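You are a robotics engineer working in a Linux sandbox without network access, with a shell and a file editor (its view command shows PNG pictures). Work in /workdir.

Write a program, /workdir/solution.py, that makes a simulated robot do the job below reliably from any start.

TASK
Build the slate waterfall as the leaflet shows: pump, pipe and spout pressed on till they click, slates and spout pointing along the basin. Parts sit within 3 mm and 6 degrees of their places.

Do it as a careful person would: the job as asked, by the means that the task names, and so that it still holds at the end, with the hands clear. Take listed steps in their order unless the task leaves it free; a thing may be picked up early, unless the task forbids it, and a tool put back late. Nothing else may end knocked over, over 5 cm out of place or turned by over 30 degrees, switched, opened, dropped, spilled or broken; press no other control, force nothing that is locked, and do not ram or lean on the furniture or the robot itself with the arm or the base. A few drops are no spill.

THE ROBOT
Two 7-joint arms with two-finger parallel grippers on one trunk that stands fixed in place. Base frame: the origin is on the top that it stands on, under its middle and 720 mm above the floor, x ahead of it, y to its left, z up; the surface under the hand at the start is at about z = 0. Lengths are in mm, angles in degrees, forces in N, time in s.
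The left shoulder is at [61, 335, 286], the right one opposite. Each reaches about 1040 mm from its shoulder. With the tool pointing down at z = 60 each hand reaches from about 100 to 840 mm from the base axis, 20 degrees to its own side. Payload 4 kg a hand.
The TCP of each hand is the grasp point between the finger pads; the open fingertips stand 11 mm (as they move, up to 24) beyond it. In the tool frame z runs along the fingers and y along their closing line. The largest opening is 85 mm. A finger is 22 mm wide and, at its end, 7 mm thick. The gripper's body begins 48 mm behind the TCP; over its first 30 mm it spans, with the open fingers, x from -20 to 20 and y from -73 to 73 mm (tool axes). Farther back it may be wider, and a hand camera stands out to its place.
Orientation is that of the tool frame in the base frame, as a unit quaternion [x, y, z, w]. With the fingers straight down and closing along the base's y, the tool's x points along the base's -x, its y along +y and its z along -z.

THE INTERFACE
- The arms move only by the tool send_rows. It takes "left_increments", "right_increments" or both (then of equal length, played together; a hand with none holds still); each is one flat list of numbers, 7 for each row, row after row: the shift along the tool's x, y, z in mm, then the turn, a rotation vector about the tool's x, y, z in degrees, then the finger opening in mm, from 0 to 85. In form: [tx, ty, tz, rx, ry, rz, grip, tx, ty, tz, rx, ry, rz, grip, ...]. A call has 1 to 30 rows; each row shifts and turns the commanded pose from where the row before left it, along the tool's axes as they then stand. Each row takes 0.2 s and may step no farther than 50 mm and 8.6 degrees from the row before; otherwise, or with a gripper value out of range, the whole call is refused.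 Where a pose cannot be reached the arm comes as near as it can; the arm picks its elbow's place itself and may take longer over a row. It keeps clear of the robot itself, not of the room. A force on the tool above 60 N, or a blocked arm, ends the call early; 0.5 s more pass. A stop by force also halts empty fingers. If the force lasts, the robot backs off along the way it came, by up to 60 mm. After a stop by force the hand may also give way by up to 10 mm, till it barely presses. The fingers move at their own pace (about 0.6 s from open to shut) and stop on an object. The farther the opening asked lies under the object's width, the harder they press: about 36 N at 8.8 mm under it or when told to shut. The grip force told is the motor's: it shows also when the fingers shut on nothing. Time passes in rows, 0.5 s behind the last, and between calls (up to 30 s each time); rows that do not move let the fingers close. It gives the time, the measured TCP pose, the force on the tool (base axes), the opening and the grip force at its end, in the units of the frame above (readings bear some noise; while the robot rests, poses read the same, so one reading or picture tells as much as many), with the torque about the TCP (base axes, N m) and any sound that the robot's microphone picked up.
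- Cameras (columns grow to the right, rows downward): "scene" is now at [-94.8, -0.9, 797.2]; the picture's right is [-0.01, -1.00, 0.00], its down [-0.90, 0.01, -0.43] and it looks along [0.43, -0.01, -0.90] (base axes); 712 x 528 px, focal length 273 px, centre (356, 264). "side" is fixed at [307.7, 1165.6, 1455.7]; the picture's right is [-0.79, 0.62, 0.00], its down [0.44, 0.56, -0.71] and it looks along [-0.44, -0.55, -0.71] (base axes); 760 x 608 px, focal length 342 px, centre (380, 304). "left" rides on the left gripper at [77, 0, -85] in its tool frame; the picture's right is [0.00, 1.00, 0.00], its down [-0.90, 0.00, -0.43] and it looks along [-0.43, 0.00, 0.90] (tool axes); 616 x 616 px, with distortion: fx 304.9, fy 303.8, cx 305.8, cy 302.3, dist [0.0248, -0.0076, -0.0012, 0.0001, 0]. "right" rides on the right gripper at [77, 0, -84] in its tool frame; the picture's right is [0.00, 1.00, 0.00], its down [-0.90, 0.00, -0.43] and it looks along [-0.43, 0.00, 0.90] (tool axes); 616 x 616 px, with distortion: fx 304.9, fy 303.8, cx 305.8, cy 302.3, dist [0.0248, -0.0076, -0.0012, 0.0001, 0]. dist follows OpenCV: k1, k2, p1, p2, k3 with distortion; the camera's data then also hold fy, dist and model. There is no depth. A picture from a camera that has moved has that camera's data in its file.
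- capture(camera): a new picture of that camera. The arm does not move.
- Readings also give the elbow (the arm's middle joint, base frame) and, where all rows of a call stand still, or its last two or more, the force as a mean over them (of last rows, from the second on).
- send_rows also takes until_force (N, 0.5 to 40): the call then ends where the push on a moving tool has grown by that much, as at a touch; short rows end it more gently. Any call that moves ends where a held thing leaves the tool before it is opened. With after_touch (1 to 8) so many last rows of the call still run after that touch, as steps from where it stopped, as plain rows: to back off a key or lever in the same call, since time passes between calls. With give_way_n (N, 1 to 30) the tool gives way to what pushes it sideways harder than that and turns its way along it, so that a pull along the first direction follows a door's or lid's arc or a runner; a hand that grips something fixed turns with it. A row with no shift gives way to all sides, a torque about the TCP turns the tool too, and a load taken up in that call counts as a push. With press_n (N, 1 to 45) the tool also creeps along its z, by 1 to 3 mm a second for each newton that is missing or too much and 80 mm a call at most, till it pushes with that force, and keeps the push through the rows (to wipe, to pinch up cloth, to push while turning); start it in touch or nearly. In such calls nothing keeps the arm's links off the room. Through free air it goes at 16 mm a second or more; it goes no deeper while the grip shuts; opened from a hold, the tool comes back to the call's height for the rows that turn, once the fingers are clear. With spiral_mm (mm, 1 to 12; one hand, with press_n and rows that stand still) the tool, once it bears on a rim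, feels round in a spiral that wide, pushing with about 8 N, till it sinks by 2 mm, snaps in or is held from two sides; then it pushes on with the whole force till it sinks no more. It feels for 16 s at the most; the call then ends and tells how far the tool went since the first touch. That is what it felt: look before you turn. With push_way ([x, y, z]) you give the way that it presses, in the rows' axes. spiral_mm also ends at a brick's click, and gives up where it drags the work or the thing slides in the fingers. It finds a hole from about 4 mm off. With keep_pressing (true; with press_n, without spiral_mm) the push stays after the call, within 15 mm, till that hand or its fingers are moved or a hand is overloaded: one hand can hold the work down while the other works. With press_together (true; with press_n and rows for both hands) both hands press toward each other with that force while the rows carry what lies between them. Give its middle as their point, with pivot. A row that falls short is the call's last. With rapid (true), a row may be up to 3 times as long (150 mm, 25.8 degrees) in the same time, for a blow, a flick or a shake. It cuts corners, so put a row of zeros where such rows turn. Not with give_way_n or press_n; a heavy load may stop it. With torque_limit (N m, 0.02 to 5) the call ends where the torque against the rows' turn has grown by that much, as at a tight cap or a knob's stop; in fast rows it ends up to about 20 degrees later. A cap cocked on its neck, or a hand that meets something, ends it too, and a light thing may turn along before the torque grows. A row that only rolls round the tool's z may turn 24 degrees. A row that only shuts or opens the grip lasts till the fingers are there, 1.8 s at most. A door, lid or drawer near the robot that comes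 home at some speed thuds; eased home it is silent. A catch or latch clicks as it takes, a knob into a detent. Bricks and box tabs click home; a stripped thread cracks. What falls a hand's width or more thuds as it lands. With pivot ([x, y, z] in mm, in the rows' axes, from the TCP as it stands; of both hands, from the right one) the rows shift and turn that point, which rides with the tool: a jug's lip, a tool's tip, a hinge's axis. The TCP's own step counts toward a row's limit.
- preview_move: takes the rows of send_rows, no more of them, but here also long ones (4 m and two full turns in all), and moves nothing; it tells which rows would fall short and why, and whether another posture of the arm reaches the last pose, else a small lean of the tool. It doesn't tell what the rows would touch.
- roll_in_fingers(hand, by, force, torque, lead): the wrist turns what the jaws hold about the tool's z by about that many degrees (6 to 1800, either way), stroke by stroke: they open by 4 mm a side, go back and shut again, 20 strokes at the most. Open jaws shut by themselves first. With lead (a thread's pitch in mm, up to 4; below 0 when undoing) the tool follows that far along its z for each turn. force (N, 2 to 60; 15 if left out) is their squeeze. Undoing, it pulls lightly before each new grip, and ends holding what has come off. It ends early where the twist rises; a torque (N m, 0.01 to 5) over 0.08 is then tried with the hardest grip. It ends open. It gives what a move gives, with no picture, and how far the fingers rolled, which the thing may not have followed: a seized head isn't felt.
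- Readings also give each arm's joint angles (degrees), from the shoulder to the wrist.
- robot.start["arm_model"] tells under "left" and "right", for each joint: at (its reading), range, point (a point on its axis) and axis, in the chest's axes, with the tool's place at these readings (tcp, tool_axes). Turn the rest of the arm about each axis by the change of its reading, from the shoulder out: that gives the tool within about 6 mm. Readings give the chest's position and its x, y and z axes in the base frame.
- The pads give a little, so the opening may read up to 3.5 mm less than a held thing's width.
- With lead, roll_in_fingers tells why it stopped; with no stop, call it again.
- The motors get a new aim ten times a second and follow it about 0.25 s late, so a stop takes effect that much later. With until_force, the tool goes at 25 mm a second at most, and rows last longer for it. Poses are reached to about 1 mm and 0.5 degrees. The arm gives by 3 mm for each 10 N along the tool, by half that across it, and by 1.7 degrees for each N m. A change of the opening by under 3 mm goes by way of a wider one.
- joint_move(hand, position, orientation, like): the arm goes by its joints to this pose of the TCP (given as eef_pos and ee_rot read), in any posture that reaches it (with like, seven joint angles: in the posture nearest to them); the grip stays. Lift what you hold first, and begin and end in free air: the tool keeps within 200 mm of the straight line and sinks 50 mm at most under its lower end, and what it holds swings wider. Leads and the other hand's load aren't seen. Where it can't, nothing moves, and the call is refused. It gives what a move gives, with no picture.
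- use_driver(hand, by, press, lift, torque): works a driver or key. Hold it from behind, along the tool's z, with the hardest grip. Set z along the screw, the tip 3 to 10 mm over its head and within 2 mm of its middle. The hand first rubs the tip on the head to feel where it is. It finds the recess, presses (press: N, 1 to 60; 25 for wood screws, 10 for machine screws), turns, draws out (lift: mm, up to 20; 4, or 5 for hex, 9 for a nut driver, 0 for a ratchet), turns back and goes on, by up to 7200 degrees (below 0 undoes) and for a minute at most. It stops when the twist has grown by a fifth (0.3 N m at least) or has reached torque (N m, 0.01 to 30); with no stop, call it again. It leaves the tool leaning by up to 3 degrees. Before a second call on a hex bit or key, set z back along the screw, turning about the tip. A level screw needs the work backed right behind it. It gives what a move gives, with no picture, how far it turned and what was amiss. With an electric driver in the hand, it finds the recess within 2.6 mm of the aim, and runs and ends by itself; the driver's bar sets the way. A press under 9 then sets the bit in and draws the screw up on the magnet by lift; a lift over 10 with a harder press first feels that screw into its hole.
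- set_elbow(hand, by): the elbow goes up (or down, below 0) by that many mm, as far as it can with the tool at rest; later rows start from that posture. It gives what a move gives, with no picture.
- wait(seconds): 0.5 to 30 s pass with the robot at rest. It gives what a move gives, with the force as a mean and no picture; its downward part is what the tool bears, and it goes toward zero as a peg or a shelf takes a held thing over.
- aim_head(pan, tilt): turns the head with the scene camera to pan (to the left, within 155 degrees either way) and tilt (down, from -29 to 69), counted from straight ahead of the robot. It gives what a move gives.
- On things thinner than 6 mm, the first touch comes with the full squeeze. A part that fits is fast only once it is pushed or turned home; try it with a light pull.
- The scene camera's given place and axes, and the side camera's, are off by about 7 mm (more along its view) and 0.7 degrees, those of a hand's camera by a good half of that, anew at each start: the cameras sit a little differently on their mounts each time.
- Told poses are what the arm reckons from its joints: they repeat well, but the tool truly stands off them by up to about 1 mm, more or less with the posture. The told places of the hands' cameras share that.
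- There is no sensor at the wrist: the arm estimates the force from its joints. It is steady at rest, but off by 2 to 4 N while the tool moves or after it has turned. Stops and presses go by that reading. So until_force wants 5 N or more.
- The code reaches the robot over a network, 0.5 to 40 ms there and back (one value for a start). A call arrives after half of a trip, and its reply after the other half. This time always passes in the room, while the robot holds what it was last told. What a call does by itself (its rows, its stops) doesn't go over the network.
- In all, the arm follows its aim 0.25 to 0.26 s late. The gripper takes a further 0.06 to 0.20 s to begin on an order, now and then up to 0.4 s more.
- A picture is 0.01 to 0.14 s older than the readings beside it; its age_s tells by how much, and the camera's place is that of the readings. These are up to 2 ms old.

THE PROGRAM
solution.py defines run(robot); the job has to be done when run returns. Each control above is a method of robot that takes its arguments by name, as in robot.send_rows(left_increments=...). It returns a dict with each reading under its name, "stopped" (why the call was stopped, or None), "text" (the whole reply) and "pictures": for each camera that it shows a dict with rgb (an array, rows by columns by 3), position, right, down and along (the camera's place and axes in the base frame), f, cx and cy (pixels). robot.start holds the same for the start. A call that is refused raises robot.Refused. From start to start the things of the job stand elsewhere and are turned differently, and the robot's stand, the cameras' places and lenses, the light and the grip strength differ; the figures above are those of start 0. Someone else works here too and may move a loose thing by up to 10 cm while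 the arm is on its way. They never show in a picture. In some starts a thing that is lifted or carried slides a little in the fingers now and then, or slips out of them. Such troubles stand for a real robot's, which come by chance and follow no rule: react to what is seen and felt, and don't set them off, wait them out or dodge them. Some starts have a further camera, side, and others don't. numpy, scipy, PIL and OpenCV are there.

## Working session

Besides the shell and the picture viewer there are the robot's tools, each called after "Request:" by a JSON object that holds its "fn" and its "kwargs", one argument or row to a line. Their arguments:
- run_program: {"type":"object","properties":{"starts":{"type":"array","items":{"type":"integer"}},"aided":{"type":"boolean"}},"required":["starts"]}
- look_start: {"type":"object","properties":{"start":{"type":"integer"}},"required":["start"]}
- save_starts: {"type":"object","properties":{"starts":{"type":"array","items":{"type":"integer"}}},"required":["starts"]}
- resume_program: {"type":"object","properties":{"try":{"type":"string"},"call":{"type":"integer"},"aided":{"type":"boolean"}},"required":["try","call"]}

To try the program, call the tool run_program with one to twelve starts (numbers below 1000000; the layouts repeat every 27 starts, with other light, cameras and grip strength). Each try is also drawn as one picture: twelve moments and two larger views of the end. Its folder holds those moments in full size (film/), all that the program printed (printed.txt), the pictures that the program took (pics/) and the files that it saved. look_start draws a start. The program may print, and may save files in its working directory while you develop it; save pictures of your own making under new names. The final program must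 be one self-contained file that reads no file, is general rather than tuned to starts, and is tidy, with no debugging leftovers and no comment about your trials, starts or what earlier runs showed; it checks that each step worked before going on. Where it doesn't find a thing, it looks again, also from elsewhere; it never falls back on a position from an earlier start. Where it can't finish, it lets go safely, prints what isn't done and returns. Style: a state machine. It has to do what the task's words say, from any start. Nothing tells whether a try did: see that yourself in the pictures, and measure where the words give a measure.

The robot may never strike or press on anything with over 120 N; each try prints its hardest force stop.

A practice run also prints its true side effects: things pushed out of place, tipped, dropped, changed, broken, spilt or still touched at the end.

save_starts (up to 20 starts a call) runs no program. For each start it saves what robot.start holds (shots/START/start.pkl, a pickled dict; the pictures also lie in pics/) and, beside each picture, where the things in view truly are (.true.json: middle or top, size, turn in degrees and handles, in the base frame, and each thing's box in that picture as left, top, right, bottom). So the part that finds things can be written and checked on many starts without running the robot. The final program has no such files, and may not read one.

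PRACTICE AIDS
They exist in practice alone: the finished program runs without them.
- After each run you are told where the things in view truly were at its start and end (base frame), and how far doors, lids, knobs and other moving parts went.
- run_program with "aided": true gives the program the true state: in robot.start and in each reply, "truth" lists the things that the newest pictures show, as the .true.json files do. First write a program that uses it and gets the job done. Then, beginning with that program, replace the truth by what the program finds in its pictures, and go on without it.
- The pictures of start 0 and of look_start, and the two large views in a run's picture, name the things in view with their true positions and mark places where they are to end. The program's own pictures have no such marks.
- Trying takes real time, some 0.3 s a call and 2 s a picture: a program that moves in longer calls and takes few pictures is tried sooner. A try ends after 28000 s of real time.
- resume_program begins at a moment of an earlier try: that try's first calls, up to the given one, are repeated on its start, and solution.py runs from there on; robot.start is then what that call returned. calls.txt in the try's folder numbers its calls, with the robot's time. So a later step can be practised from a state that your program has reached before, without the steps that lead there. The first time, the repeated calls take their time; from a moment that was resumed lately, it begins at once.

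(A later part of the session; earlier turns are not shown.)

```bash
cd /workdir; cat src/25_parts.py src/60_plan.py src/75_planner.py
```

```text
# ---------------------------------------------------------------- the kit

@dataclass(eq=False)
class Grip:
    tool: np.ndarray            # the tool's pose in the part's frame
    width: float
    cost: float
    fits: bool                  # whether the part can be fitted with it, not merely moved


@dataclass(eq=False)
class Part:
    name: str
    shape: Shape
    boxes: list                 # lowest and highest corners of the boxes that enclose it
    seat: np.ndarray = None     # its place in the basin's frame
    entry: float = 0.0          # the height over its seat at which it meets what guides it
    grips: list = field(default_factory=list)
    twins: tuple = (np.eye(4),)  # the turns about its upright axis that leave it looking the same
    sides: tuple = ()           # the directions, other than down, of the faces that it can rest on
    clicks: bool = False
    reversible: bool = False    # whether it looks the same upside down
    rolls: bool = False         # whether it has a heading, but is round where the fingers hold it
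    guide: "Part" = None        # the part that it goes on or in, if not the basin
    pose: np.ndarray = None     # where it was last seen
    fitted: bool = False
    setbacks: int = 0
    failed_grasps: list = field(default_factory=list)

    @property
    def round(self):
        return len(self.twins) > 4

    @property
    def middle(self):
        return carry(self.pose, self.shape.middle)

    @property
    def threads(self):
        """Whether it slides down the pipe."""
        return self.entry > 30

    @property
    def mouth(self):
        """Where it meets its guide, in the basin's frame."""
        return np.array([PIPE_X, PIPE_Y, PIPE_TOP]) if self.threads else carry(self.seat, (0, 0, self.entry))

    @property
    def hover(self):
        """The height over its seat at which it is clear of its guide and of the basin's rim."""
        return max(self.entry, RIM - self.seat[2, 3]) + 18

    @cached_property
    def possible_grips(self):
        """The grips that leave the part itself clear of the hand, the cheapest first."""
        boxes = Boxes([(np.eye(4), *box) for box in self.boxes])
        return sorted((grip for grip in self.grips if boxes.clearance(*placed_balls([grip.tool], hand_balls(grip.width + 10))) > 0),
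                      key=lambda grip: grip.cost)

    @cached_property
    def box_corners(self):
        return np.vstack([block(*np.ravel(box, "F")) for box in self.boxes])

    def lying_at(self, pose):
        """The same part as if it were elsewhere."""
        double = copy(self)
        double.pose, double.failed_grasps = pose, []
        return double

    def obstacles(self):
        return [(self.pose, low, high) for low, high in self.boxes]

    def balls(self):
        """Balls over the surface of its boxes."""
        balls = []
        for low, high in self.boxes:
            spans = [np.linspace(a + 2, b - 2, int((b - a) / 18) + 2) for a, b in zip(low, high)]
            balls += grid(*spans, 2.5)
        return np.array(balls)

    def nearest_twin(self, pose, wanted):
        """The pose that looks like the given one and is turned most nearly as the wanted one."""
        if self.round:
            return pose @ turn(Z_AXIS, heading(pose[:3, :3].T @ wanted[:3, 0]))
        return min((pose @ twin for twin in self.twins), key=lambda twin: gap(twin, wanted)[1])

    def misplacement(self, pose, wanted):
        """How far its middle is from where the wanted pose puts it, and by what angle it is turned from that."""
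        middle = shift(*self.shape.middle)
        return gap(self.nearest_twin(pose, wanted) @ middle, wanted @ middle)


def grid(xs, ys, zs, radius):
    return [(x, y, z, radius) for x in xs for y in ys for z in zs]


def spins(count):
    return tuple(turn(Z_AXIS, 360 * i / count) for i in range(count))


def grips(point, width, depths, headings=(0,), cost=0.0, fitting_lean=-1, most_lean=170, sideways=(0,)):
    """Grips that lean about their closing line, with the fingertips beyond the point by one of the depths."""
    return [Grip(shift(*point) @ turn(Z_AXIS, angle) @ turn(Y_AXIS, lean) @ TOOL_DOWN @ shift(side, 0, depth - fingertip(width)),
                 width, cost + min((lean / 30) ** 2, 2 + abs(lean) / 50) + 1.5 * rank + abs(side) / 4, abs(lean) <= fitting_lean)
            for angle in headings for lean in range(-most_lean, most_lean + 1, 10) for rank, depth in enumerate(depths)
            for side in sideways]


PIPE_X, PIPE_Y = -55.0, 18.0
FLOOR, LEDGE, RIM, PLINTH, PIPE_TOP = 8.0, 48.0, 56.0, 71.0, 165.0
POT_HOLES = ((-58.0, -40.0), (62.0, -40.0))
FACET = 22.5                    # the angle from one flat of the spout's body to the next


def make_basin():
    walls = [((-98, 66.5, 0), (98, 73, RIM)), ((-98, -73, 0), (98, -66.5, RIM)), ((96.5, -68, 0), (103, 68, RIM)),
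             ((-103, -68, 0), (-96.5, 68, RIM)), ((-97, -67, 0), (97, 67, FLOOR - 0.2))]
    ledges = [((-103, 61, 0), (103, 73, LEDGE)), ((-103, -73, 0), (103, -61, LEDGE)),
              ((91, -73, 0), (103, 73, LEDGE)), ((-103, -73, 0), (-91, 73, LEDGE))]
    pockets = [(-84.7, -78.7, -6.5, 42.5), (-31.3, -24.6, -6.5, 42.5), (0.6, 6.6, -6.5, 42.5), (-84.7, -24.6, -6.5, 0.3),
               (-84.7, -24.6, 35.7, 42.5), (-24.6, 6.6, -6.5, -0.6), (-24.6, 6.6, 36.6, 42.5)]
    solids = [(block(*np.ravel(wall, "F")), "basin") for wall in walls]
    solids += [(block(*bar, FLOOR, 16), "slate") for bar in pockets]
    shape = Shape(solids, spacing=3.5, creases_above=50, sharp=lambda x, y, z: (z > RIM - 1) | ((abs(x) < 90) & (abs(y) < 60)))
    return Part("basin", shape, walls + ledges + [((-85, -7, 0), (7, 43, 16))], np.eye(4), fitted=True)


def make_pump():
    shape = Shape([(block(-23, 23, -17, 17, 0, 28, bevel=1.2), "pump"), (lathe((4, 28), (4, 38), (3.3, 40.4)), "pump")])
    holds = (grips((0, 0, 20), 34, (8, 5), fitting_lean=60) + grips((0, 0, 20), 34, (3,), cost=2, sideways=(-16, 0, 16))
             + grips((0, 0, 18), 46, (6, 0), (90,), 0.5, sideways=(-12, 0, 12))
             + grips((0, 0, 35), 8, (5, 2), range(0, 180, 15), 3, most_lean=50, sideways=(-6, 0, 6)))
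    return Part("pump", shape, [((-23, -17, 0), (23, 17, 28)), ((-4, -4, 28), (4, 4, 40))], shift(PIPE_X, PIPE_Y, FLOOR),
                8, holds, spins(2), (X_AXIS, -X_AXIS, Y_AXIS, -Y_AXIS), clicks=True)


def make_filter():
    shape = Shape([(block(-12, 12, -18, 18, -17, 17, bevel=0.6), "filter")])
    holds = (grips((0, 0, 7), 36, (10, 6), fitting_lean=60) + grips((0, 0, 0), 36, (5, -3), sideways=(-9, 0, 9))
             + grips((0, 0, 0), 24, (4, -4), (90,), sideways=(-12, 0, 12)))
    return Part("filter block", shape, [((-12, -18, -17), (12, 18, 17))], shift(-12, PIPE_Y, FLOOR + 17), 8, holds,
                (*spins(2), turn(X_AXIS, 180), turn(Y_AXIS, 180)), (X_AXIS, Y_AXIS), reversible=True)


def make_pipe():
    shape = Shape([(lathe((6.9, 0), (6.9, 129.5)), "pipe")], marks=[ring(4.4, 129.5)])
    return Part("pipe", shape, [((-7, -7, 0), (7, 7, 129))], shift(PIPE_X, PIPE_Y, FLOOR + 28), 12.5,
                grips((0, 0, 100), 14, (17, 2, -3), fitting_lean=80, most_lean=80), spins(24), clicks=True, reversible=True)


def make_grate():
    slots = [(x, -40) for x in range(-29, 35, 9)] + [(x, y) for x in range(45, 91, 9) for y in (0, 24, 48)]
    marks = [oblong(x - 2, x + 2, y - 9, y + 9, 5) for x, y in slots] + [ring(9, 23, PIPE_X, PIPE_Y)]
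    holes = [(ring(16.5, z, x, y), face) for x, y in POT_HOLES for z, face in ((5, Z_AXIS), (0, -Z_AXIS))]
    boxes = [((-96, -66, 0), (96, 66, 5)), ((-72, 1, 5), (38, 35, 23))]
    shape = Shape([(block(*np.ravel(box, "F")), "grate") for box in boxes], holes, marks, spacing=4.5)
    return Part("grate", shape, boxes, shift(z=LEDGE), PIPE_TOP - LEDGE,
                grips((-4, PIPE_Y, 17), 34, (9.5, 6, 2), fitting_lean=60, most_lean=60))


def make_slate(name, outline, width, thickness, wedge_end, level):
    top = np.c_[outline, np.full(len(outline), thickness)]
    bend = (12 + wedge_end) / 2
    wedge = [(12, -1.3), (bend, -4.5), (wedge_end, -5.5), (wedge_end, 5.5), (bend, 4.5), (12, 1.3)]
    marks = [ring(8, thickness), np.c_[wedge, np.full(6, thickness)]]
    waist = (top + 0.7 * unit(top - top.mean(axis=0))) * [1, 1, 0.5]
    shape = Shape([(np.vstack([top, waist, top * [1, 1, 0]]), "slate")], marks=marks, creases_above=1)
    point = (shape.middle[0] - 3, 0, thickness / 2 + 1)
    holds = grips(point, width, (7.5, 4, 0), fitting_lean=60) + grips(point, width, (6, 0), (0, 180), sideways=(-14, 0, 14))
    if np.ptp(top[:, 0]) < 72:
        holds += grips(shape.middle, 69.5, (6, 1), (97, -83), 2, most_lean=60)
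    return Part(name, shape, [(shape.corners.min(axis=0), shape.corners.max(axis=0))], shift(PIPE_X, PIPE_Y, level),
                PIPE_TOP - level, holds, sides=(-X_AXIS,))


def make_spout():
    shape = Shape([(lathe((11, 0), (11, 26), (9, 28)), "brass"), (rod((0, 0, 20.3), (28, 0, 20.3), 4.1), "brass"),
                   (rod((26.4, 0, 21.8), (36.2, 0, 12.8), 4.1), "brass")], spacing=1.5)
    flats = np.arange(FACET / 2, 360, FACET)
    holds = (grips((0, 0, 16), 22, (11, 5), flats[[0, 7, 8, 15]], fitting_lean=60)
             + grips((0, 0, 16), 22, (8,), flats[[1, 6, 9, 14]], fitting_lean=60, most_lean=60, sideways=(-4, 4))
             + grips((0, 0, 16), 22, (7, 0), flats, 1.5, most_lean=60, sideways=(-6, 0, 6))
             + grips((27, 0, 20), 8, (7, 4), (0, 180), 3, most_lean=60) + grips((14, 0, 15), 50, (1,), (-90, 90), 2))
    return Part("spout", shape, [((-11, -11, 0), (11, 11, 28)), ((11, -4, 10), (39, 4, 25))],
                shift(PIPE_X, PIPE_Y, PIPE_TOP - 12), 12, holds, sides=(Y_AXIS, -Y_AXIS), clicks=True, rolls=True)


def make_fern(name, hole):
    fronds = np.vstack([ring(radius, z, sides=8) for radius, z in ((8, 50), (16, 72), (7, 91))])
    shape = Shape([(lathe((12.3, 0), (16.2, 25.5)), "pot"), (lathe((19.4, 25.5), (19.4, 40)), "pot"), (fronds, "leaf")],
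                  marks=[ring(17, 40)], sharp=lambda x, y, z: z < 41)
    boxes = [((-size, -size, low), (size, size, high)) for size, low, high in ((14, 0, 25), (18, 25, 40), (14, 40, 78), (6, 78, 91))]
    holds = grips((0, 0, 33), 39, (7, 4), fitting_lean=70, most_lean=120) + grips((0, 0, 5), 29, (7, 3), cost=2, sideways=(-6, 0, 6))
    return Part(name, shape, boxes, shift(*hole, 27), 26, holds, spins(24), (unit((1, 0, -0.28)),))


def make_kit():
    """The parts in the order of the leaflet."""
    long_outline = [(-21.7, 8.5), (-21.1, -11.7), (-11.7, -26.5), (31.6, -27.3), (80.1, -26.7), (107.8, -10.4), (108.1, 6.4),
                    (89.1, 24.2), (49.6, 27.7), (-10, 27)]
    medium_outline = [(-21.6, 8.5), (-21, -11.5), (-11.3, -22.7), (23.2, -24.2), (55.7, -23.7), (72.4, -10.6), (76.9, 4.3),
                      (61.5, 20.9), (34, 24.4), (-10, 23.7)]
    short_outline = [(-23, 8.9), (-20.6, -11.4), (-11.4, -20.2), (13.4, -20.7), (32.5, -20.4), (40.9, -10.7), (45.4, 4.2),
                     (36, 17.8), (20.2, 21.9), (-10, 20.9)]
    pump, pipe, grate = make_pump(), make_pipe(), make_grate()
    stack = [make_slate("long slate", long_outline, 56, 20, 108, PLINTH),
             make_slate("medium slate", medium_outline, 50, 22, 74, PLINTH + 20),
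             make_slate("short slate", short_outline, 44, 22, 42, PLINTH + 42), make_spout()]
    ferns = [make_fern("first fern", POT_HOLES[0]), make_fern("second fern", POT_HOLES[1])]
    for guide, parts in ((pump, [pipe]), (pipe, [grate, *stack]), (grate, ferns)):
        for part in parts:
            part.guide = guide
    return [pump, make_filter(), pipe, grate, *stack, *ferns]


# The board's frame has its origin in the middle of its top, x toward the pot rack and y toward the wall.
BOARD = ((-425, -140, -10), (425, 140, 0))
RACK = ((351, -90, 0), (399, 50, 22))
SUPPORTS = (BOARD,
            ((-473, -430, -60), (474, 375, -10)),        # bench
            ((-2000, -278, 112), (-474, 380, 151)),      # top of the counter beside the bench
            ((474, -1000, -60), (2000, 380, 30)))        # table beside the bench
SURROUNDINGS = (RACK,
                ((282, 82, 0), (294, 94, 13)),           # peg for the spout
                ((-394, -79, 0), (-386, -71, 30)),       # peg for the pipe
                ((-365, 168, -10), (-135, 375, 62)),     # cloth behind the board
                ((-535, 70, 560), (370, 380, 660)),      # shelf over the bench
                ((450, 190, 540), (2000, 380, 1100)),    # shelf over the table
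                ((-2000, 370, -700), (2000, 600, 2000)),  # wall
                ((-2000, -260, -700), (-495, 380, 112)),  # frame of the counter
                ((-2000, -278, 150), (-555, 380, 220)),  # what stands on the counter
                ((700, -200, 30), (2000, 380, 250)))     # what stands on the table
BOARD_SHAPE = Shape([(block(*np.ravel(BOARD, "F")), "board")], spacing=8, creases_above=-1, sharp=lambda x, y, z: z > -1)
RACK_SHAPE = Shape([(block(*np.ravel(RACK, "F")), "rack")])
LEAFLET_ZONE = (shift(0, 156, -10) @ turn(X_AXIS, -30), (-135, 0, 0), (415, 200, 310))

# In the base frame: the robot's trunk, and all that lies outside its own space while the room is not yet known.
TRUNK = (np.eye(4), (-110, -55, 0), (55, 55, 900))
UNKNOWN_ROOM = [(np.eye(4), low, high) for low, high in (
    ((150, -900, -100), (900, 900, 150)), ((370, -900, 560), (900, 900, 900)),
    ((230, 410, 520), (900, 900, 900)), ((230, -900, 520), (900, -410, 900)),
    ((-900, 530, 500), (230, 900, 900)), ((-900, -900, 500), (230, -530, 900)))]


def furniture(board, padding=0):
    boxes = [(board, *box) for box in SUPPORTS + SURROUNDINGS] + [(board @ LEAFLET_ZONE[0], *LEAFLET_ZONE[1:])]
    return [(*box, padding) for box in boxes]


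# ---------------------------------------------------------------- choosing a grip

@dataclass(order=True)
class Transfer:
    """One way to take a part from where it lies, such that it can be brought to a goal."""
    cost: float
    arm: Arm = field(compare=False)
    lies: np.ndarray = field(compare=False)     # the part's pose, of those that look the same
    tool: np.ndarray = field(compare=False)     # in the part's frame
    width: float = field(compare=False)
    opening: float = field(compare=False)
    joints: np.ndarray = field(compare=False)   # the posture to begin in


LIFT = 45.0                     # how far a part is raised straight up before it is carried
HOP = 14.0                      # how far it is raised to be dragged
PUSHING_GAP = 21.0              # how far behind a part the fingers come down to push it
RELEASE = 9.0                   # how much wider than a part the fingers open to let it go


def tightness(room):
    """The cost of a clearance: nothing when ample, infinite when there is none."""
    return np.where(room > 0.7, 3 * np.clip(1 - room / 6, 0, 1) ** 2 + np.clip(0.5 - room / 24, 0, 1), np.inf)


def back_off(part, grip):
    """How far the tool has to draw back along its axis till the fingertips are clear of the part."""
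    nearest = carry(inverse(grip.tool), part.box_corners)[:, 2].min()
    return float(np.clip(fingertip(grip.width) - nearest + 14, 40, 85))


def add_strain(space, tracks, costs):
    """For tracks (two axes of them) that cost that much: the postures to begin in, and the costs with the arm's strain."""
    joints, open_ = np.zeros((*costs.shape, 7)), np.isfinite(costs)
    if open_.any():
        joints[open_], strain = space.reach(tracks[open_], hand_balls(60))
        costs[open_] += strain + (joints[open_][:, 6] / 200) ** 2
    return joints, costs


def pick_options(space, part, choices):
    """For each grip: the best twin and opening to take the part with, the posture before it and the cost."""
    tools = part.pose @ np.array(part.twins) @ np.array([grip.tool for grip in choices])[:, None]
    away = np.array([[shift(z=-back_off(part, grip) * share) for share in (1, 0.5, 0.2, 0)] for grip in choices])
    tracks = np.concatenate([tools[:, :, None] @ away[:, None], shift(z=LIFT) @ tools[:, :, None]], axis=2)
    widths = np.array([[grip.width] * len(part.twins) for grip in choices])
    costs, openings = np.full(widths.shape, np.inf), np.zeros(widths.shape)
    for width in np.unique(widths):
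        open_ = (widths == width) & (tools[..., 2, 2] < -0.1)
        for spare, extra in ((6, 1.5), (10, 0.5), (18, 0)):
            opening, cost = min(width + spare, 85), np.full(widths.shape, np.inf)
            cost[open_] = tightness(space.track_room(tracks[open_], hand_balls(opening))) + extra
            openings[cost < costs], costs, open_ = opening, np.minimum(cost, costs), np.isfinite(cost)
    costs += 3 * (1 + tools[..., 2, 2]) ** 2 + [[grip.cost] for grip in choices]
    for tool in part.failed_grasps:
        costs += 3 * (np.abs(tools - tool)[..., :3, :3].max(axis=(2, 3)) < 0.25)
    joints, costs = add_strain(space, tracks, costs)
    best = np.arange(len(costs)), costs.argmin(axis=1)
    return best[1], openings[best], joints[best], costs[best]


def place_options(space, part, goals, height, choices, grace=0.0):
    """For each grip and goal: the posture to lower the part in from that height, and the cost."""
    tracks, costs = [], []
    for grip in choices:
        tools = np.array(goals) @ grip.tool
        tracks.append(np.stack([shift(z=height * share) @ tools for share in (1, 0.66, 0.33, 0)]
                               + [tools @ shift(z=-back_off(part, grip))], axis=1))
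        costs.append(tightness(space.track_room(tracks[-1], hand_balls(grip.width + RELEASE)) + grace))
    return add_strain(space, np.array(tracks), np.array(costs))


def transfers(spaces, part, goals, height, choices):
    """The ways, with any of the arms and grips, to bring the part to one of the goals; the best first."""
    found, count = [], 8
    while choices:
        batch, choices, count = choices[:count], choices[count:], 2 * count
        for space in spaces:
            picks = [pick for pick in zip(batch, *pick_options(space, part, batch)) if np.isfinite(pick[-1])]
            place_costs = place_options(space, part, goals, height, [pick[0] for pick in picks])[1].min(axis=1) if picks else ()
            found += [Transfer(cost + more + 0.6 * space.arm.resting, space.arm, part.pose @ part.twins[twin], grip.tool,
                               grip.width, opening, joints)
                      for (grip, twin, opening, joints, cost), more in zip(picks, place_costs) if np.isfinite(more)]
        found.sort()
        while found and (not choices or found[0].cost < choices[0].cost + 1):
            yield found.pop(0)


# ---------------------------------------------------------------- planning the next move

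@dataclass(order=True)
class Plan:
    cost: float                                 # of the hardest move that it leads to, with some more for each detour
    part: Part = field(compare=False)
    transfer: Transfer = field(compare=False)
    places: list = field(compare=False)         # where the part is to go, unless to its seat
    state: State = field(compare=False, default=State.PICK)


EASY = 6.5                      # the cost under which no other plans are weighed
HOPELESS = 20.0                 # the cost of a move after which no way onward is known


def detour(part):
    """What it costs to move the part without standing it up; the more so, the more often it was moved in vain."""
    return 3 + 2 * part.setbacks


class Planner:
    """Finds the next move toward fitting a part: straight to its seat, or by one of several detours."""

    def __init__(self, cell):
        self.cell = cell

    def best_plan(self, part):
        plans = []
        for plan in itertools.chain(self.straight(part), self.regrips(part), self.clearings(part), self.drags(part),
                                    self.shoves(part)):
            plans.append(plan)
            if plan.cost < EASY:
                break
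        return min(plans, default=None)

    def ways(self, part, goals=None, without=()):
        """The ways to bring the part to one of the goals, or else to its seat; the best first."""
        cell = self.cell
        spaces = [cell.space(arm, part, *without) for arm in cell.arms_for(part.middle)]
        if goals is None:
            return transfers(spaces, part, cell.seats(part), part.hover, [grip for grip in part.possible_grips if grip.fits])
        return transfers(spaces, part, goals, LIFT, part.possible_grips if goals else [])

    def open_way(self, ways):
        """The first of the ways to whose beginning there is a route."""
        return next((way for way in itertools.islice(ways, 5)
                     if self.cell.space(way.arm).route(way.joints, hand_balls(way.opening), self.cell.margin)), None)

    def clutter(self, *without):
        """All that stands on the bench or around it."""
        cell = self.cell
        return Boxes(cell.obstacles(*without) + [(cell.board, *box) for box in SURROUNDINGS + SUPPORTS[2:]]
                     + [TRUNK] + [box for arm in cell.arms for box in arm.column(40)])

    def free_places(self, part, downward=(-Z_AXIS,)):
        """Poses of the part, with one of the given faces down, on the three roomiest spots of the board."""
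        board, clutter, places = self.cell.board, self.clutter(part), []
        spots = np.array(grid(range(-320, 321, 20), range(-100, 81, 20), (0,), 0))[:, :3]
        spots = spots[spots[:, 1] > BOARD[0][1] + 0.8 * part.shape.radius]
        merit = clutter.clearance(carry(board, spots)[:, None], 0, part.shape.radius + 70) - length(spots * [0.06, 0.2, 0])
        rotations = np.reshape([spin @ swing(face, -Z_AXIS) for face in downward for spin in spins(12)], (-1, 4, 4))[:, :3, :3]
        heights = (rotations[:, 2] @ (part.shape.middle - part.shape.corners).T).max(axis=1)
        for _ in range(3):
            spot = spots[np.argmax(merit)]
            merit[length(spots - spot) < 110] = -np.inf
            poses = board @ placed(rotations, part.shape.middle, spot + Z_AXIS * heights[:, None])
            places += list(poses[clutter.clearance(*placed_balls(poses, part.balls())) > 6])
        return places

    def straight(self, part):
        if way := self.open_way(self.ways(part)):
            yield Plan(way.cost, part, way, [])

    def regrips(self, part):
        """Plans to put the part down where it can be taken better: upright, or else on a side."""
        upright = self.free_places(part)
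        for places, next_goals, detours in ((upright, None, 1), (self.free_places(part, part.sides), upright, detour(part))):
            if way := self.open_way(self.ways(part, places)):
                _, (costs,) = place_options(self.cell.space(way.arm, part), part, places, LIFT, [way])
                for index in np.argsort(costs)[:min(np.isfinite(costs).sum(), 10)]:
                    for onward in itertools.islice(self.ways(part.lying_at(places[index]), next_goals, [part]), 1):
                        cost = max(way.cost + costs[index] - costs.min(), onward.cost)
                        yield Plan(cost + detours, part, way, [places[index]])
                yield Plan(way.cost + detours + 15, part, way, places)
            if tilt(part.pose) < 45:
                break

    def clearings(self, part):
        """Plans to take a neighbour out of the way."""
        for other in self.cell.things(part):
            if not other.fitted and length(other.middle - part.middle) < 100 + other.shape.radius:
                onward = next(self.ways(part, self.free_places(part), [other]), None)
                places = [pose for pose in self.free_places(other) if length(pose[:3, 3] - part.middle) > 150]
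                if way := self.open_way(self.ways(other, places)):
                    yield Plan(max(way.cost, onward.cost if onward else HOPELESS) + 2, other, way, places)

    def drags(self, part):
        """Plans to pinch the part from above, whichever way its faces point, and draw it to where it has more room."""
        pinches = []
        for angle in range(0, 360, 20):
            across = turn(Z_AXIS, angle)[:3, 1]
            spread = (carry(part.pose, part.box_corners) - part.middle) @ across
            if np.ptp(spread) < 75:
                point = part.middle + across * (spread.min() + spread.max()) / 2
                pinches += grips(point, 4 * np.ceil(np.ptp(spread) / 4), (6, 0), (angle,), most_lean=40)
        return self.shifts(State.DRAG, part, pinches, self.roomier_steps(part))

    def shoves(self, part):
        """Plans to push the part with shut fingers to where it has more room."""
        floor = self.cell.floor_under(part.middle)
        for step in [step for step in self.roomier_steps(part) if self.cell.floor_under(part.middle + step) == floor][:12]:
            behind = ((part.middle - carry(part.pose, part.shape.corners)) @ unit(step)).max() + PUSHING_GAP
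            x, y, _ = part.middle - behind * unit(step)
            pushes = grips((x, y, floor + 8), 0, (0,), heading(step) + np.arange(0, 360, 45), cost=1, most_lean=30)
            yield from self.shifts(State.SHOVE, part, pushes, [step])

    def shifts(self, state, part, holds, steps):
        """Plans to move the part in a straight line by one of the steps, with one of the grips (given in the base frame)."""
        holds = [replace(grip, tool=inverse(part.pose) @ grip.tool) for grip in holds]
        goals = [self.cell.on_floor(part, shift(*step) @ part.pose) for step in steps]
        if not (way := self.open_way(self.ways(replace(part, grips=holds, twins=(np.eye(4),)), goals, [part]))):
            return
        space, tool = self.cell.space(way.arm, part), shift(z=HOP * (state is State.DRAG)) @ part.pose @ way.tool
        back = way.tool @ shift(z=-back_off(part, way))
        tracks = np.array([[part.pose @ back, *(shift(*share * step) @ tool for share in np.linspace(0, 1, 12)), goal @ back]
                           for step, goal in zip(steps, goals)])
        costs = place_options(space, part, goals, LIFT, [way])[1][0] + tightness(space.track_room(tracks, hand_balls(way.width)))
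        joints, costs = add_strain(space, tracks, costs)
        for index in np.flatnonzero(np.isfinite(costs))[:6]:
            if start := self.open_way([replace(way, joints=joints[index])]):
                onward = next(self.ways(part.lying_at(goals[index]), self.free_places(part), [part]), None)
                yield Plan(max(way.cost, onward.cost if onward else HOPELESS) + detour(part), part, start, [goals[index]], state)

    def roomier_steps(self, part):
        """Level steps along which nothing is in the part's way and that end on even ground; the most promising first."""
        cell, clutter, balls = self.cell, self.clutter(part), part.balls()
        steps = carry(turn(Z_AXIS, heading(part.pose[:3, 0])), np.vstack([ring(far, 0, sides=16) for far in range(30, 181, 30)]))
        ends = part.middle + steps
        merit = clutter.clearance(ends[:, None], 0, 75) - length(steps) / 12 - length(ends - cell.board[:3, 3]) / 10
        floors = cell.floor_under(ends[:, None] + ring(0.6 * part.shape.radius, 0, sides=8))
        good = (np.ptp(floors, axis=1) < 1) & (floors[:, 0] < cell.board[2, 3] + 1)
        needed = min(clutter.clearance(*placed_balls([part.pose], balls))[0], 0) - 2
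        for share in np.linspace(0.1, 1, 10):
            good &= clutter.clearance(*placed_balls([shift(*share * step) @ part.pose for step in steps], balls)) > needed
        return steps[good][np.argsort(-merit[good])]
```

```bash
cd /workdir/dev; cat replay.py tr.sh; ls ../runs | tail -14; bash tr.sh 025_start701 335 375
```

```text
from common import *
S=load_src(); exec(compile(open('/workdir/dev/tail.py').read(),'tail','exec'),S.__dict__); from sol import *
from sol import _thaw,_P,_six
np.set_printoptions(suppress=True,precision=2,linewidth=170)
class Run:
    class Refused(Exception): pass
    def __init__(s,name):
        s.dir=sorted(glob.glob(f'/workdir/runs/*{name}*'))[-1]; f=open(s.dir+'/log.pkl','rb'); s.R=[]
        while True:
            try: s.R.append(pickle.load(f))
            except Exception: break
        s.calls={r[1]:r for r in s.R if r[0]=='call'}; s.states=[r for r in s.R if r[0]=='state']
        fs=sorted((f for f in glob.glob(s.dir+'/pics/*.png') if not os.path.basename(f).startswith('000')),key=lambda f:int(os.path.basename(f).split('_')[0]))
        s.files=dict(zip([n for n,r in s.calls.items() if r[2]=='capture'],fs))
        s.start=s.R[0][1]
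        for c,p in s.start['pictures'].items(): p['rgb']=cv2.imread(f'{s.dir}/pics/000_{c}.png')[...,::-1].copy()
        s.n=0
    def reply(s,n):
        r=dict(s.calls[n][4])
        if n in s.files: r['pictures']={c:dict(p,rgb=cv2.imread(s.files[n])[...,::-1].copy()) for c,p in r['pictures'].items()}
        return r
    def at(s,n,state=None):
        """Builder as it was on entering the last state that began at or before call n."""
        st=[r for r in s.states if r[1]<=n and state in(None,r[2])][-1]; B=Builder(s); _thaw(B,st[3]); s.n=st[1]; s.B=B; s.state=st[2]; return B
    def view(s,n):
        c=s.B.cell; m=max(k for k,r in s.calls.items() if k<=n and r[2]!='capture' and isinstance(r[4],dict)); c.readings.update(s.calls[m][4]); s.n=n-1
        cam=s.calls[n][3]['camera']; return c.look() if cam=='scene' else c.arms[HANDS.index(cam)].picture()
    def pics(s,a,b): return [n for n in s.files if a<=n<=b]
    def __getattr__(s,name):
        def call(**k):
            s.n+=1; assert s.calls[s.n][2]==name,(s.n,name,s.calls[s.n][2]); return s.reply(s.n)
        return call
P,six=_P,_six
# usage: tr.sh RUNGLOB FROM TO [all]  - condensed trace between call numbers
f=$(ls /workdir/runs/*$1*/trace.txt | tail -1)
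awk -v a=$2 -v b=$3 '{ if (match($0,/#[0-9]+/)) n=substr($0,RSTART+1,RLENGTH-1)+0; if (n>=a && n<=b) print }' $f | sed -e 's/; the commanded pose.*//' -e 's/the force on the tool changed by as much as was asked/FORCE/' -e "s/{'until_force': \([0-9]*\).0}/UF\1/" -e 's/ cpu=.*//' -e 's/send_/s/' -e 's/, /,/g' -e 's/^    //' -e 's/ ([a-z]* hand)//' | if [ -z "$4" ]; then grep -vE "^#[0-9]+ (pic|joint|s [lr]  ->)[^']*[0-9t] *$" | grep -vE "held 0.[6-9]. moved .(-?0.[0-5].){6}$"; else cat; fi
023_start84
024_start84
025_start700
025_start701
025_start702
025_start705
025_start706
025_start707
025_start708
025_start709
025_start713
025_start715
025_start716
025_start717
AIM short slate #336 t=674
  basin True [347.3,109.7,9.9] yaw -90.1 tilt 0.0
  goal-seat [-0.2,-0.3,-0.0,-0.0,-0.0,-0.0]
LOWER short slate #341 t=677
#345 s r UF12 -> [366.0,157.3,195.6] F[1.7,0.5,-2.8] w44.0  
  left 45.4
#347 s r UF12 -> [366.2,156.9,150.2] F[-3.4,-2.0,3.3] w44.0  
  left 0.0
RELEASE short slate #348 t=685
VERIFY short slate #350 t=689
  basin True [346.1,110.6,9.9] yaw -90.2 tilt 0.0
  in place short slate False [0.6,2.0,2.2,-0.6,-0.2,-0.3]
!! the short slate is not on its seat
CHOOSE short slate #354 t=695
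LOCATE short slate #354 t=695
  sighting short slate 0.20 [325.2,159.9,160.7] yaw -49.7 tilt 125.6
  sighting short slate 0.42 [367.7,108.1,142.9] yaw -103.3 tilt 73.3
  sighting short slate 0.36 [301.5,36.0,54.7] yaw -147.7 tilt 71.7
  sighting short slate 0.54 [365.9,164.3,123.3] yaw -89.5 tilt 0.0
```

```bash
cd /workdir; cat src/35_fit.py src/30_camera.py
```

```text
# ---------------------------------------------------------------- fitting shapes to pictures

@dataclass
class Matches:
    """Edge points of a shape in one picture, each with the picture's edge nearest to it."""
    local: np.ndarray           # the points in the camera's frame
    slope: np.ndarray           # pixels that a point moves across its edge for each mm along the camera's axes
    offset: np.ndarray          # pixels from the point to the picture's edge
    quality: np.ndarray
    weight: np.ndarray

    def trust(self, tolerance):
        return self.weight * self.quality * np.clip(1 - (self.offset / tolerance) ** 2, 0, 1) ** 2

    def jacobian(self, frame):
        """Change of the points' places with a small twist of the shape in a frame (given in the camera's)."""
        slope, points = self.slope @ frame[:3, :3], carry(inverse(frame), self.local)
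        return np.c_[slope, np.radians(np.cross(points, slope))]


@dataclass(order=True)
class Fit:
    score: float                # the share of the expected edges that the pictures show
    pose: np.ndarray = field(compare=False)


MAYBE, LIKELY, SURE = 0.25, 0.42, 0.56  # scores of fits
FREE, LEVEL, STANDING = (30,) * 6, (30, 30, 30, 0.01, 0.01, 30), (40, 40, 0.01, 0.01, 0.01, 20)


def match_edges(shape, pose, view, reach, others=()):
    """Looks for the shape's edges within `reach` pixels of where the pose puts them."""
    relative = inverse(view.pose) @ pose
    index, outline = shape.seen_from(inverse(relative)[:3, 3])
    local = carry(relative, shape.points[index])
    colours = shape.colours[shape.solid_of[index]]
    keep = view.shows(view.pixels(local)) & (local[:, 2] > 25) & shape.sharp[index]
    for other, other_pose in others:
        into = inverse(other_pose) @ view.pose
        keep[keep] = ~other.hides(carry(into, local[keep]), into[:3, 3], 0.7)
    if keep.sum() < 3:
        return None
    index, outline, local, colours = index[keep], outline[keep], local[keep], colours[keep]
    pixels = view.pixels(local)
    motion = np.stack([view.pixels(local + 0.1 * axis) - pixels for axis in np.eye(3)], axis=-1) / 0.1
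    along = np.einsum("nij,nj->ni", motion, shape.tangents[index] @ relative[:3, :3].T)
    across = unit(along[:, ::-1] * [1, -1])
    across *= np.sign(np.einsum("ni,nij,nj->n", across, motion, shape.outward[index] @ relative[:3, :3].T))[:, None]

    steps = np.arange(-reach - 3, reach + 3.1, 0.5)
    spots = pixels[:, None] + steps[:, None] * across[:, None]
    profile = np.mean([sample(view.rgb, spots + side * unit(along)[:, None]) for side in (-1.2, 0, 1.2)], axis=0)
    change = ndimage.gaussian_filter1d(profile, 1.4, axis=1, order=1) * 2
    steep = length(change)
    contrast = length(change / (ndimage.uniform_filter1d(profile, 7, axis=1) + 20))
    quality = contrast ** 2 / (contrast ** 2 + 0.05 ** 2)
    share = np.zeros_like(steep)
    for colour in set(colours):
        share[colours == colour] = sample(view.share(colour), spots[colours == colour]) / 255
    inside, outside = np.roll(share, 4, axis=1), np.roll(share, -5, axis=1)
    own = np.clip(2.5 * np.maximum(inside, np.roll(share, 6, axis=1)), 0, 1)
    quality *= 1 - (1 - own) * np.where(colours == "pipe", 0.4, 0.65)[:, None]     # copper mirrors other colours
    merit = quality * np.sqrt(contrast) * (1 - 0.6 * outside * outline[:, None]) * np.exp(-(steps / reach) ** 2)
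    merit *= (steep >= np.roll(steep, 1, axis=1)) & (steep > np.roll(steep, -1, axis=1)) & (np.abs(steps) <= reach)
    rows, best = np.arange(len(index)), merit.argmax(axis=1)
    before, peak, after = (steep[rows, best + k] for k in (-1, 0, 1))
    offset = steps[best] + 0.25 * np.clip((after - before) / np.maximum(2 * peak - before - after, 1e-6), -1, 1)
    return Matches(local, np.einsum("ni,nij->nj", across, motion), offset, quality[rows, best] * (merit[rows, best] > 0),
                   shape.spans[index] * length(along))


def fit_edges(shape, pose, views, reaches=(6, 4, 3, 2, 2), others=(), frame=None, spread=FREE):
    """Moves the pose till the shape's edges lie on those of the pictures.

    It is held to the given pose by `spread`: mm along and degrees about the frame's axes.
    """
    frame = shift(*carry(pose, shape.middle)) if frame is None else frame
    expected = pose
    for reach in (*reaches, None):
        found = [(view, match_edges(shape, pose, view, reach or 2, others)) for view in views]
        found = [(view, matches) for view, matches in found if matches is not None]
        if reach is None or not found:
            extent = sum(matches.weight.sum() for _, matches in found)
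            return Fit(float(sum(matches.trust(2.5).sum() for _, matches in found) / max(extent, 60)), pose)
        jacobian = np.vstack([matches.jacobian(inverse(view.pose) @ frame) for view, matches in found])
        offset = np.concatenate([matches.offset for _, matches in found])
        weight = np.concatenate([matches.weight * matches.quality for _, matches in found])
        drift = inverse(frame) @ pose @ inverse(expected) @ frame
        step = robust_step(jacobian, offset, weight, reach, spread, np.r_[drift[:3, 3], turn_vector(drift)])
        pose = frame @ twist(step) @ inverse(frame) @ pose


def robust_step(jacobian, offset, weight, reach, spread, drift):
    """The step that best explains the offsets, with stray ones left out, and with a little swelling of all edges allowed."""
    jacobian, stiffness = np.c_[jacobian, np.ones(len(offset))], np.diag(np.r_[spread, 0.5] ** -2.0)
    step, pull = np.zeros(7), stiffness @ np.r_[drift, 0]
    for scale in np.geomspace(reach, max(0.5, reach / 5), 5):
        trust = 0.015 * weight / (1 + ((offset - jacobian @ step) / scale) ** 2) ** 1.5
        step = np.linalg.solve(jacobian.T * trust @ jacobian + stiffness, jacobian.T @ (trust * offset) - pull)
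    return step[:6]


def evidence(shape, pose, rival, view, others):
    """How many pixels of edge the picture shows where the pose puts them and the rival pose does not."""
    matches = match_edges(shape, pose, view, 2, others)
    if matches is None:
        return 0.0
    apart = carry(inverse(view.pose) @ rival @ inverse(pose) @ view.pose, matches.local) - matches.local
    return matches.trust(2.5)[np.abs(np.sum(matches.slope * apart, axis=1)) > 2.5].sum()


def likely_drops(shape, pose, view, others, drops):
    """The two drops below the pose at which the picture shows the shape's edges best."""
    found = [match_edges(shape, shift(z=-drop) @ pose, view, 4, others) for drop in drops]
    merit = np.array([-np.inf if matches is None else np.sum(matches.trust(5) - 0.3 * matches.weight) for matches in found])
    peaks = merit == ndimage.maximum_filter(merit, 3)
    return drops[peaks][np.argsort(-merit[peaks])[:2]]


def fit_held(part, hold, tool, view, others, touched):
    """How the part sits between the fingers (in the tool frame), given how it sat when last seen or when taken.

    At any time it may slide down or roll. If it touched something it may have slid up or, in a long guide, tipped.
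    """
    def fit_from(pose, reaches, spread):
        return fit_edges(shape, pose, [view], reaches, others, pads, spread)

    def better(old, new):
        for_new, for_old = (evidence(shape, a.pose, b.pose, view, others) for a, b in ((new, old), (old, new)))
        return new if new.score > old.score + 0.12 * (for_new < 1.5 * for_old + 20) and for_new > for_old else old

    shape, pads, before = part.shape, tool @ shift(z=12), tool @ hold.pose
    if hold.score == 1:
        best, usual = fit_from(before, (9, 6, 4, 3, 2), (1.5, 1.5, 1.5, 0.7, 0.7, 2)), LIKELY
    else:
        best, usual = fit_from(before, (3, 2), (0.3, 0.3, 0.3, 0.2, 0.2, 0.4)), max(LIKELY, hold.score - 0.12)
    drops = likely_drops(shape, before, view, others, np.arange(-24 if touched else 0, 45, 2))
    best = better(best, max(fit_from(shift(z=-drop) @ before, (8, 5, 3, 2), (3, 0.7, 4, 0.6, 0.8, 1.5)) for drop in drops))
    if part.rolls:
        for rolled in [best.pose @ turn(Z_AXIS, angle) for angle in (-FACET, FACET)]:
            best = better(best, fit_from(rolled, (4, 3, 2), (0.5, 0.5, 0.5, 0.5, 0.5, 1)))
    if (touched and part.entry > 20) or best.score < usual:
        starts = [pads @ turn(Y_AXIS, angle) @ inverse(pads) @ shift(z=rise) @ best.pose
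                  for angle in (-14, -7, 0, 7, 14) for rise in (0, 5)]
        best = better(best, max(fit_from(pose, (12, 8, 6, 4, 3, 2), (6, 0.5, 8, 1.5, 8, 1.5)) for pose in starts))
    return Fit(best.score, inverse(tool) @ best.pose)


def align_mount(mount, shape, views, poses):
    """Sets the mount so that the poses at which single views show a level shape agree. Gives that pose and the misfit."""
    points = shape.points[shape.sharp][::5]
    seen = [view.project(carry(pose, points)) for view, pose in zip(views, poses)]
    shown = [view.shows(pixels) for view, pixels in zip(views, seen)]

    def misfit(unknowns):
        mount.error = twist(unknowns[4:])
        moved = carry(levelled(poses[0]) @ shift(*unknowns[:3]) @ turn(Z_AXIS, unknowns[3]), points)
        offsets = [(view.project(moved) - pixels)[mask].ravel() / np.sqrt(mask.sum())
                   for view, pixels, mask in zip(views, seen, shown)]
        return np.concatenate([*offsets, unknowns[4:] / [15, 15, 30, 2, 2, 2]])

    unknowns = least_squares(misfit, np.zeros(10)).x
    return levelled(poses[0]) @ shift(*unknowns[:3]) @ turn(Z_AXIS, unknowns[3]), length(misfit(unknowns)) / len(views) ** 0.5


# ---------------------------------------------------------------- pictures

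# Colours relative to the board's, as log(red / green), log(green / blue) and log(green): mean and spread.
PALETTE = (("board", (0.00, 0.01, -0.1), (0.03, 0.05, 0.35)),
           ("bench", (0.035, -0.08, -0.6), (0.03, 0.045, 0.42)),
           ("bench", (0.10, -0.03, -1.15), (0.04, 0.06, 0.35)),
           ("rack", (0.145, 0.08, -0.35), (0.035, 0.07, 0.3)),
           ("table", (0.49, 0.42, -0.45), (0.05, 0.13, 0.3)),
           ("basin", (-0.14, -0.19, 0.0), (0.035, 0.06, 0.35)),
           ("basin", (-0.09, -0.10, -0.35), (0.025, 0.06, 0.3)),
           ("grate", (-0.26, -0.24, -0.8), (0.03, 0.05, 0.5)),
           ("slate", (-0.235, -0.37, -0.45), (0.035, 0.045, 0.35)),
           ("slate", (-0.21, -0.31, -1.2), (0.05, 0.09, 0.5)),
           ("pump", (-0.17, -0.32, -1.2), (0.04, 0.06, 0.4)),
           ("pump", (-0.07, -0.13, -2.0), (0.08, 0.15, 0.42)),
           ("filter", (-0.80, -0.70, -0.5), (0.15, 0.15, 0.6)),
           ("brass", (0.03, 0.32, 0.0), (0.06, 0.11, 0.3)),
           ("brass", (0.12, 0.52, -0.4), (0.05, 0.13, 0.45)),
           ("brass", (0.25, 0.95, -0.8), (0.08, 0.3, 0.5)),
           ("pot", (0.45, 0.13, -0.85), (0.06, 0.07, 0.45)),
           ("pot", (0.56, 0.32, -1.4), (0.05, 0.09, 0.4)),
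           ("soil", (0.20, 0.02, -1.4), (0.05, 0.07, 0.4)),
           ("pipe", (0.61, 0.80, -1.25), (0.05, 0.18, 0.4)),
           ("pipe", (0.44, 0.40, -1.05), (0.08, 0.11, 0.4)),
           ("pipe", (0.29, 0.19, 0.0), (0.05, 0.08, 0.2)),
           ("leaf", (-0.50, 0.75, -0.8), (0.17, 0.4, 0.7)))
LOOK_ALIKES = {"slate": (("pump", 0.7), ("grate", 0.3)), "pump": (("slate", 0.6), ("grate", 0.2)),
               "grate": (("pump", 0.6), ("slate", 0.5)), "pot": (("soil", 0.4), ("leaf", 0.4)), "pipe": (("table", 0.4),)}
TO_TONES = np.array([[1, 0, 0], [-1, 1, 1], [0, -1, 0]], np.float32)


class Mount:
    """How a camera truly sits relative to its told place, and how it renders the board's colour."""

    def __init__(self):
        self.error = np.eye(4)
        self.white = None
        self.calibrated = False


class View:
    """One picture with its camera."""

    def __init__(self, picture, mount):
        self.rgb = np.asarray(picture["rgb"], np.uint8)
        self.height, self.width = self.rgb.shape[:2]
        self.mount = mount
        self.told = shift(*picture["position"])
        axes = np.array([picture["right"], picture["down"], picture["along"]], float).T
        self.told[:3, :3] = Rotation.from_matrix(axes).as_matrix()
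        self.focal = np.array([picture["f"], picture.get("fy", picture["f"])], float)
        self.centre = np.array([picture["cx"], picture["cy"]], float)
        self.distortion = np.array(picture.get("dist", np.zeros(5)), float)
        self.in_front = []
        self.blocked = np.zeros((self.height, self.width), np.uint8)
        self.shares = None

    def log_colours(self):
        return np.log(cv2.GaussianBlur(self.rgb.astype(np.float32), (0, 0), 0.7) + 4)

    def share(self, colour):
        """For each pixel, how likely it is to show that colour, from 0 to 255."""
        if self.shares is None:
            logs = self.log_colours()
            tones = np.moveaxis((logs - self.mount.white.astype(np.float32)) @ TO_TONES, -1, 0).copy()
            # A channel tells little where it is very dark, or so bright that it is clipped.
            red, green, blue = np.moveaxis(1.5 * np.exp(-2 * logs) + 0.5 * np.clip(logs - 5.52, 0, 1), -1, 0)
            grain, likelihood = (red + green, green + blue, green), {}
            for name, means, spreads in PALETTE:
                variances = [noise + spread ** 2 for noise, spread in zip(grain, spreads)]
                distance = sum((tone - mean) ** 2 / variance for tone, mean, variance in zip(tones, means, variances))
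                density = (1 + distance / 10) ** -6.5 / np.sqrt(variances[0] * variances[1] * variances[2])
                likelihood[name] = likelihood.get(name, 0) + density
            total = sum(likelihood.values()) + 0.02
            likelihood = {name: density + sum(part * likelihood[other] for other, part in LOOK_ALIKES.get(name, ()))
                          for name, density in likelihood.items()}
            self.shares = {name: (255 * density / total).astype(np.uint8) for name, density in likelihood.items()}
        return self.shares[colour]

    def cover(self, bodies=()):
        """Notes more convex bodies that hide the scene, and the part of the picture that all of them take up."""
        self.in_front += bodies
        self.blocked[:] = 0
        for corners in self.in_front:
            local = carry(inverse(self.pose), corners)
            if local[:, 2].min() > 0:
                outline = cv2.convexHull(self.pixels(local).round().astype(np.int32))
                cv2.fillConvexPoly(self.blocked, outline, 1)
                cv2.polylines(self.blocked, [outline], True, 1, 5)

    @property
    def pose(self):
        return self.told @ self.mount.error

    @property
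    def eye(self):
        return self.pose[:3, 3]

    def pixels(self, local):
        flat = np.clip(local[..., :2] / np.maximum(local[..., 2:], 1.0), -20, 20)
        x, y = np.moveaxis(np.clip(flat, -1.5, 1.5), -1, 0)
        k1, k2, p1, p2, k3 = self.distortion
        r2 = np.minimum(x * x + y * y, 2.5)
        radial = 1 + r2 * (k1 + r2 * (k2 + r2 * k3))
        skew = np.stack([2 * p1 * x * y + p2 * (r2 + 2 * x * x), p1 * (r2 + 2 * y * y) + 2 * p2 * x * y], axis=-1)
        return (flat * radial[..., None] + skew) * self.focal + self.centre

    def project(self, points):
        return self.pixels(carry(inverse(self.pose), points))

    def rays(self, pixels):
        flat = (np.asarray(pixels, float).reshape(-1, 1, 2) - self.centre) / self.focal
        flat = cv2.undistortPoints(flat, np.eye(3), self.distortion)[:, 0]
        return unit(np.c_[flat, np.ones(len(flat))] @ self.pose[:3, :3].T)

    def on_level(self, pixels, z):
        rays = self.rays(pixels)
        return self.eye + rays * ((z - self.eye[2]) / np.minimum(rays[:, 2:], -1e-3))

    def shows(self, pixels, border=3):
        column, row = np.moveaxis(np.round(pixels).astype(int), -1, 0)
        inside = (column >= border) & (column < self.width - border) & (row >= border) & (row < self.height - border)
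        return inside & (self.blocked[row.clip(0, self.height - 1), column.clip(0, self.width - 1)] == 0)


def sample(image, pixels):
    pixels = pixels.astype(np.float32)
    return cv2.remap(image, pixels[..., 0], pixels[..., 1], cv2.INTER_LINEAR, borderMode=cv2.BORDER_REPLICATE)
```

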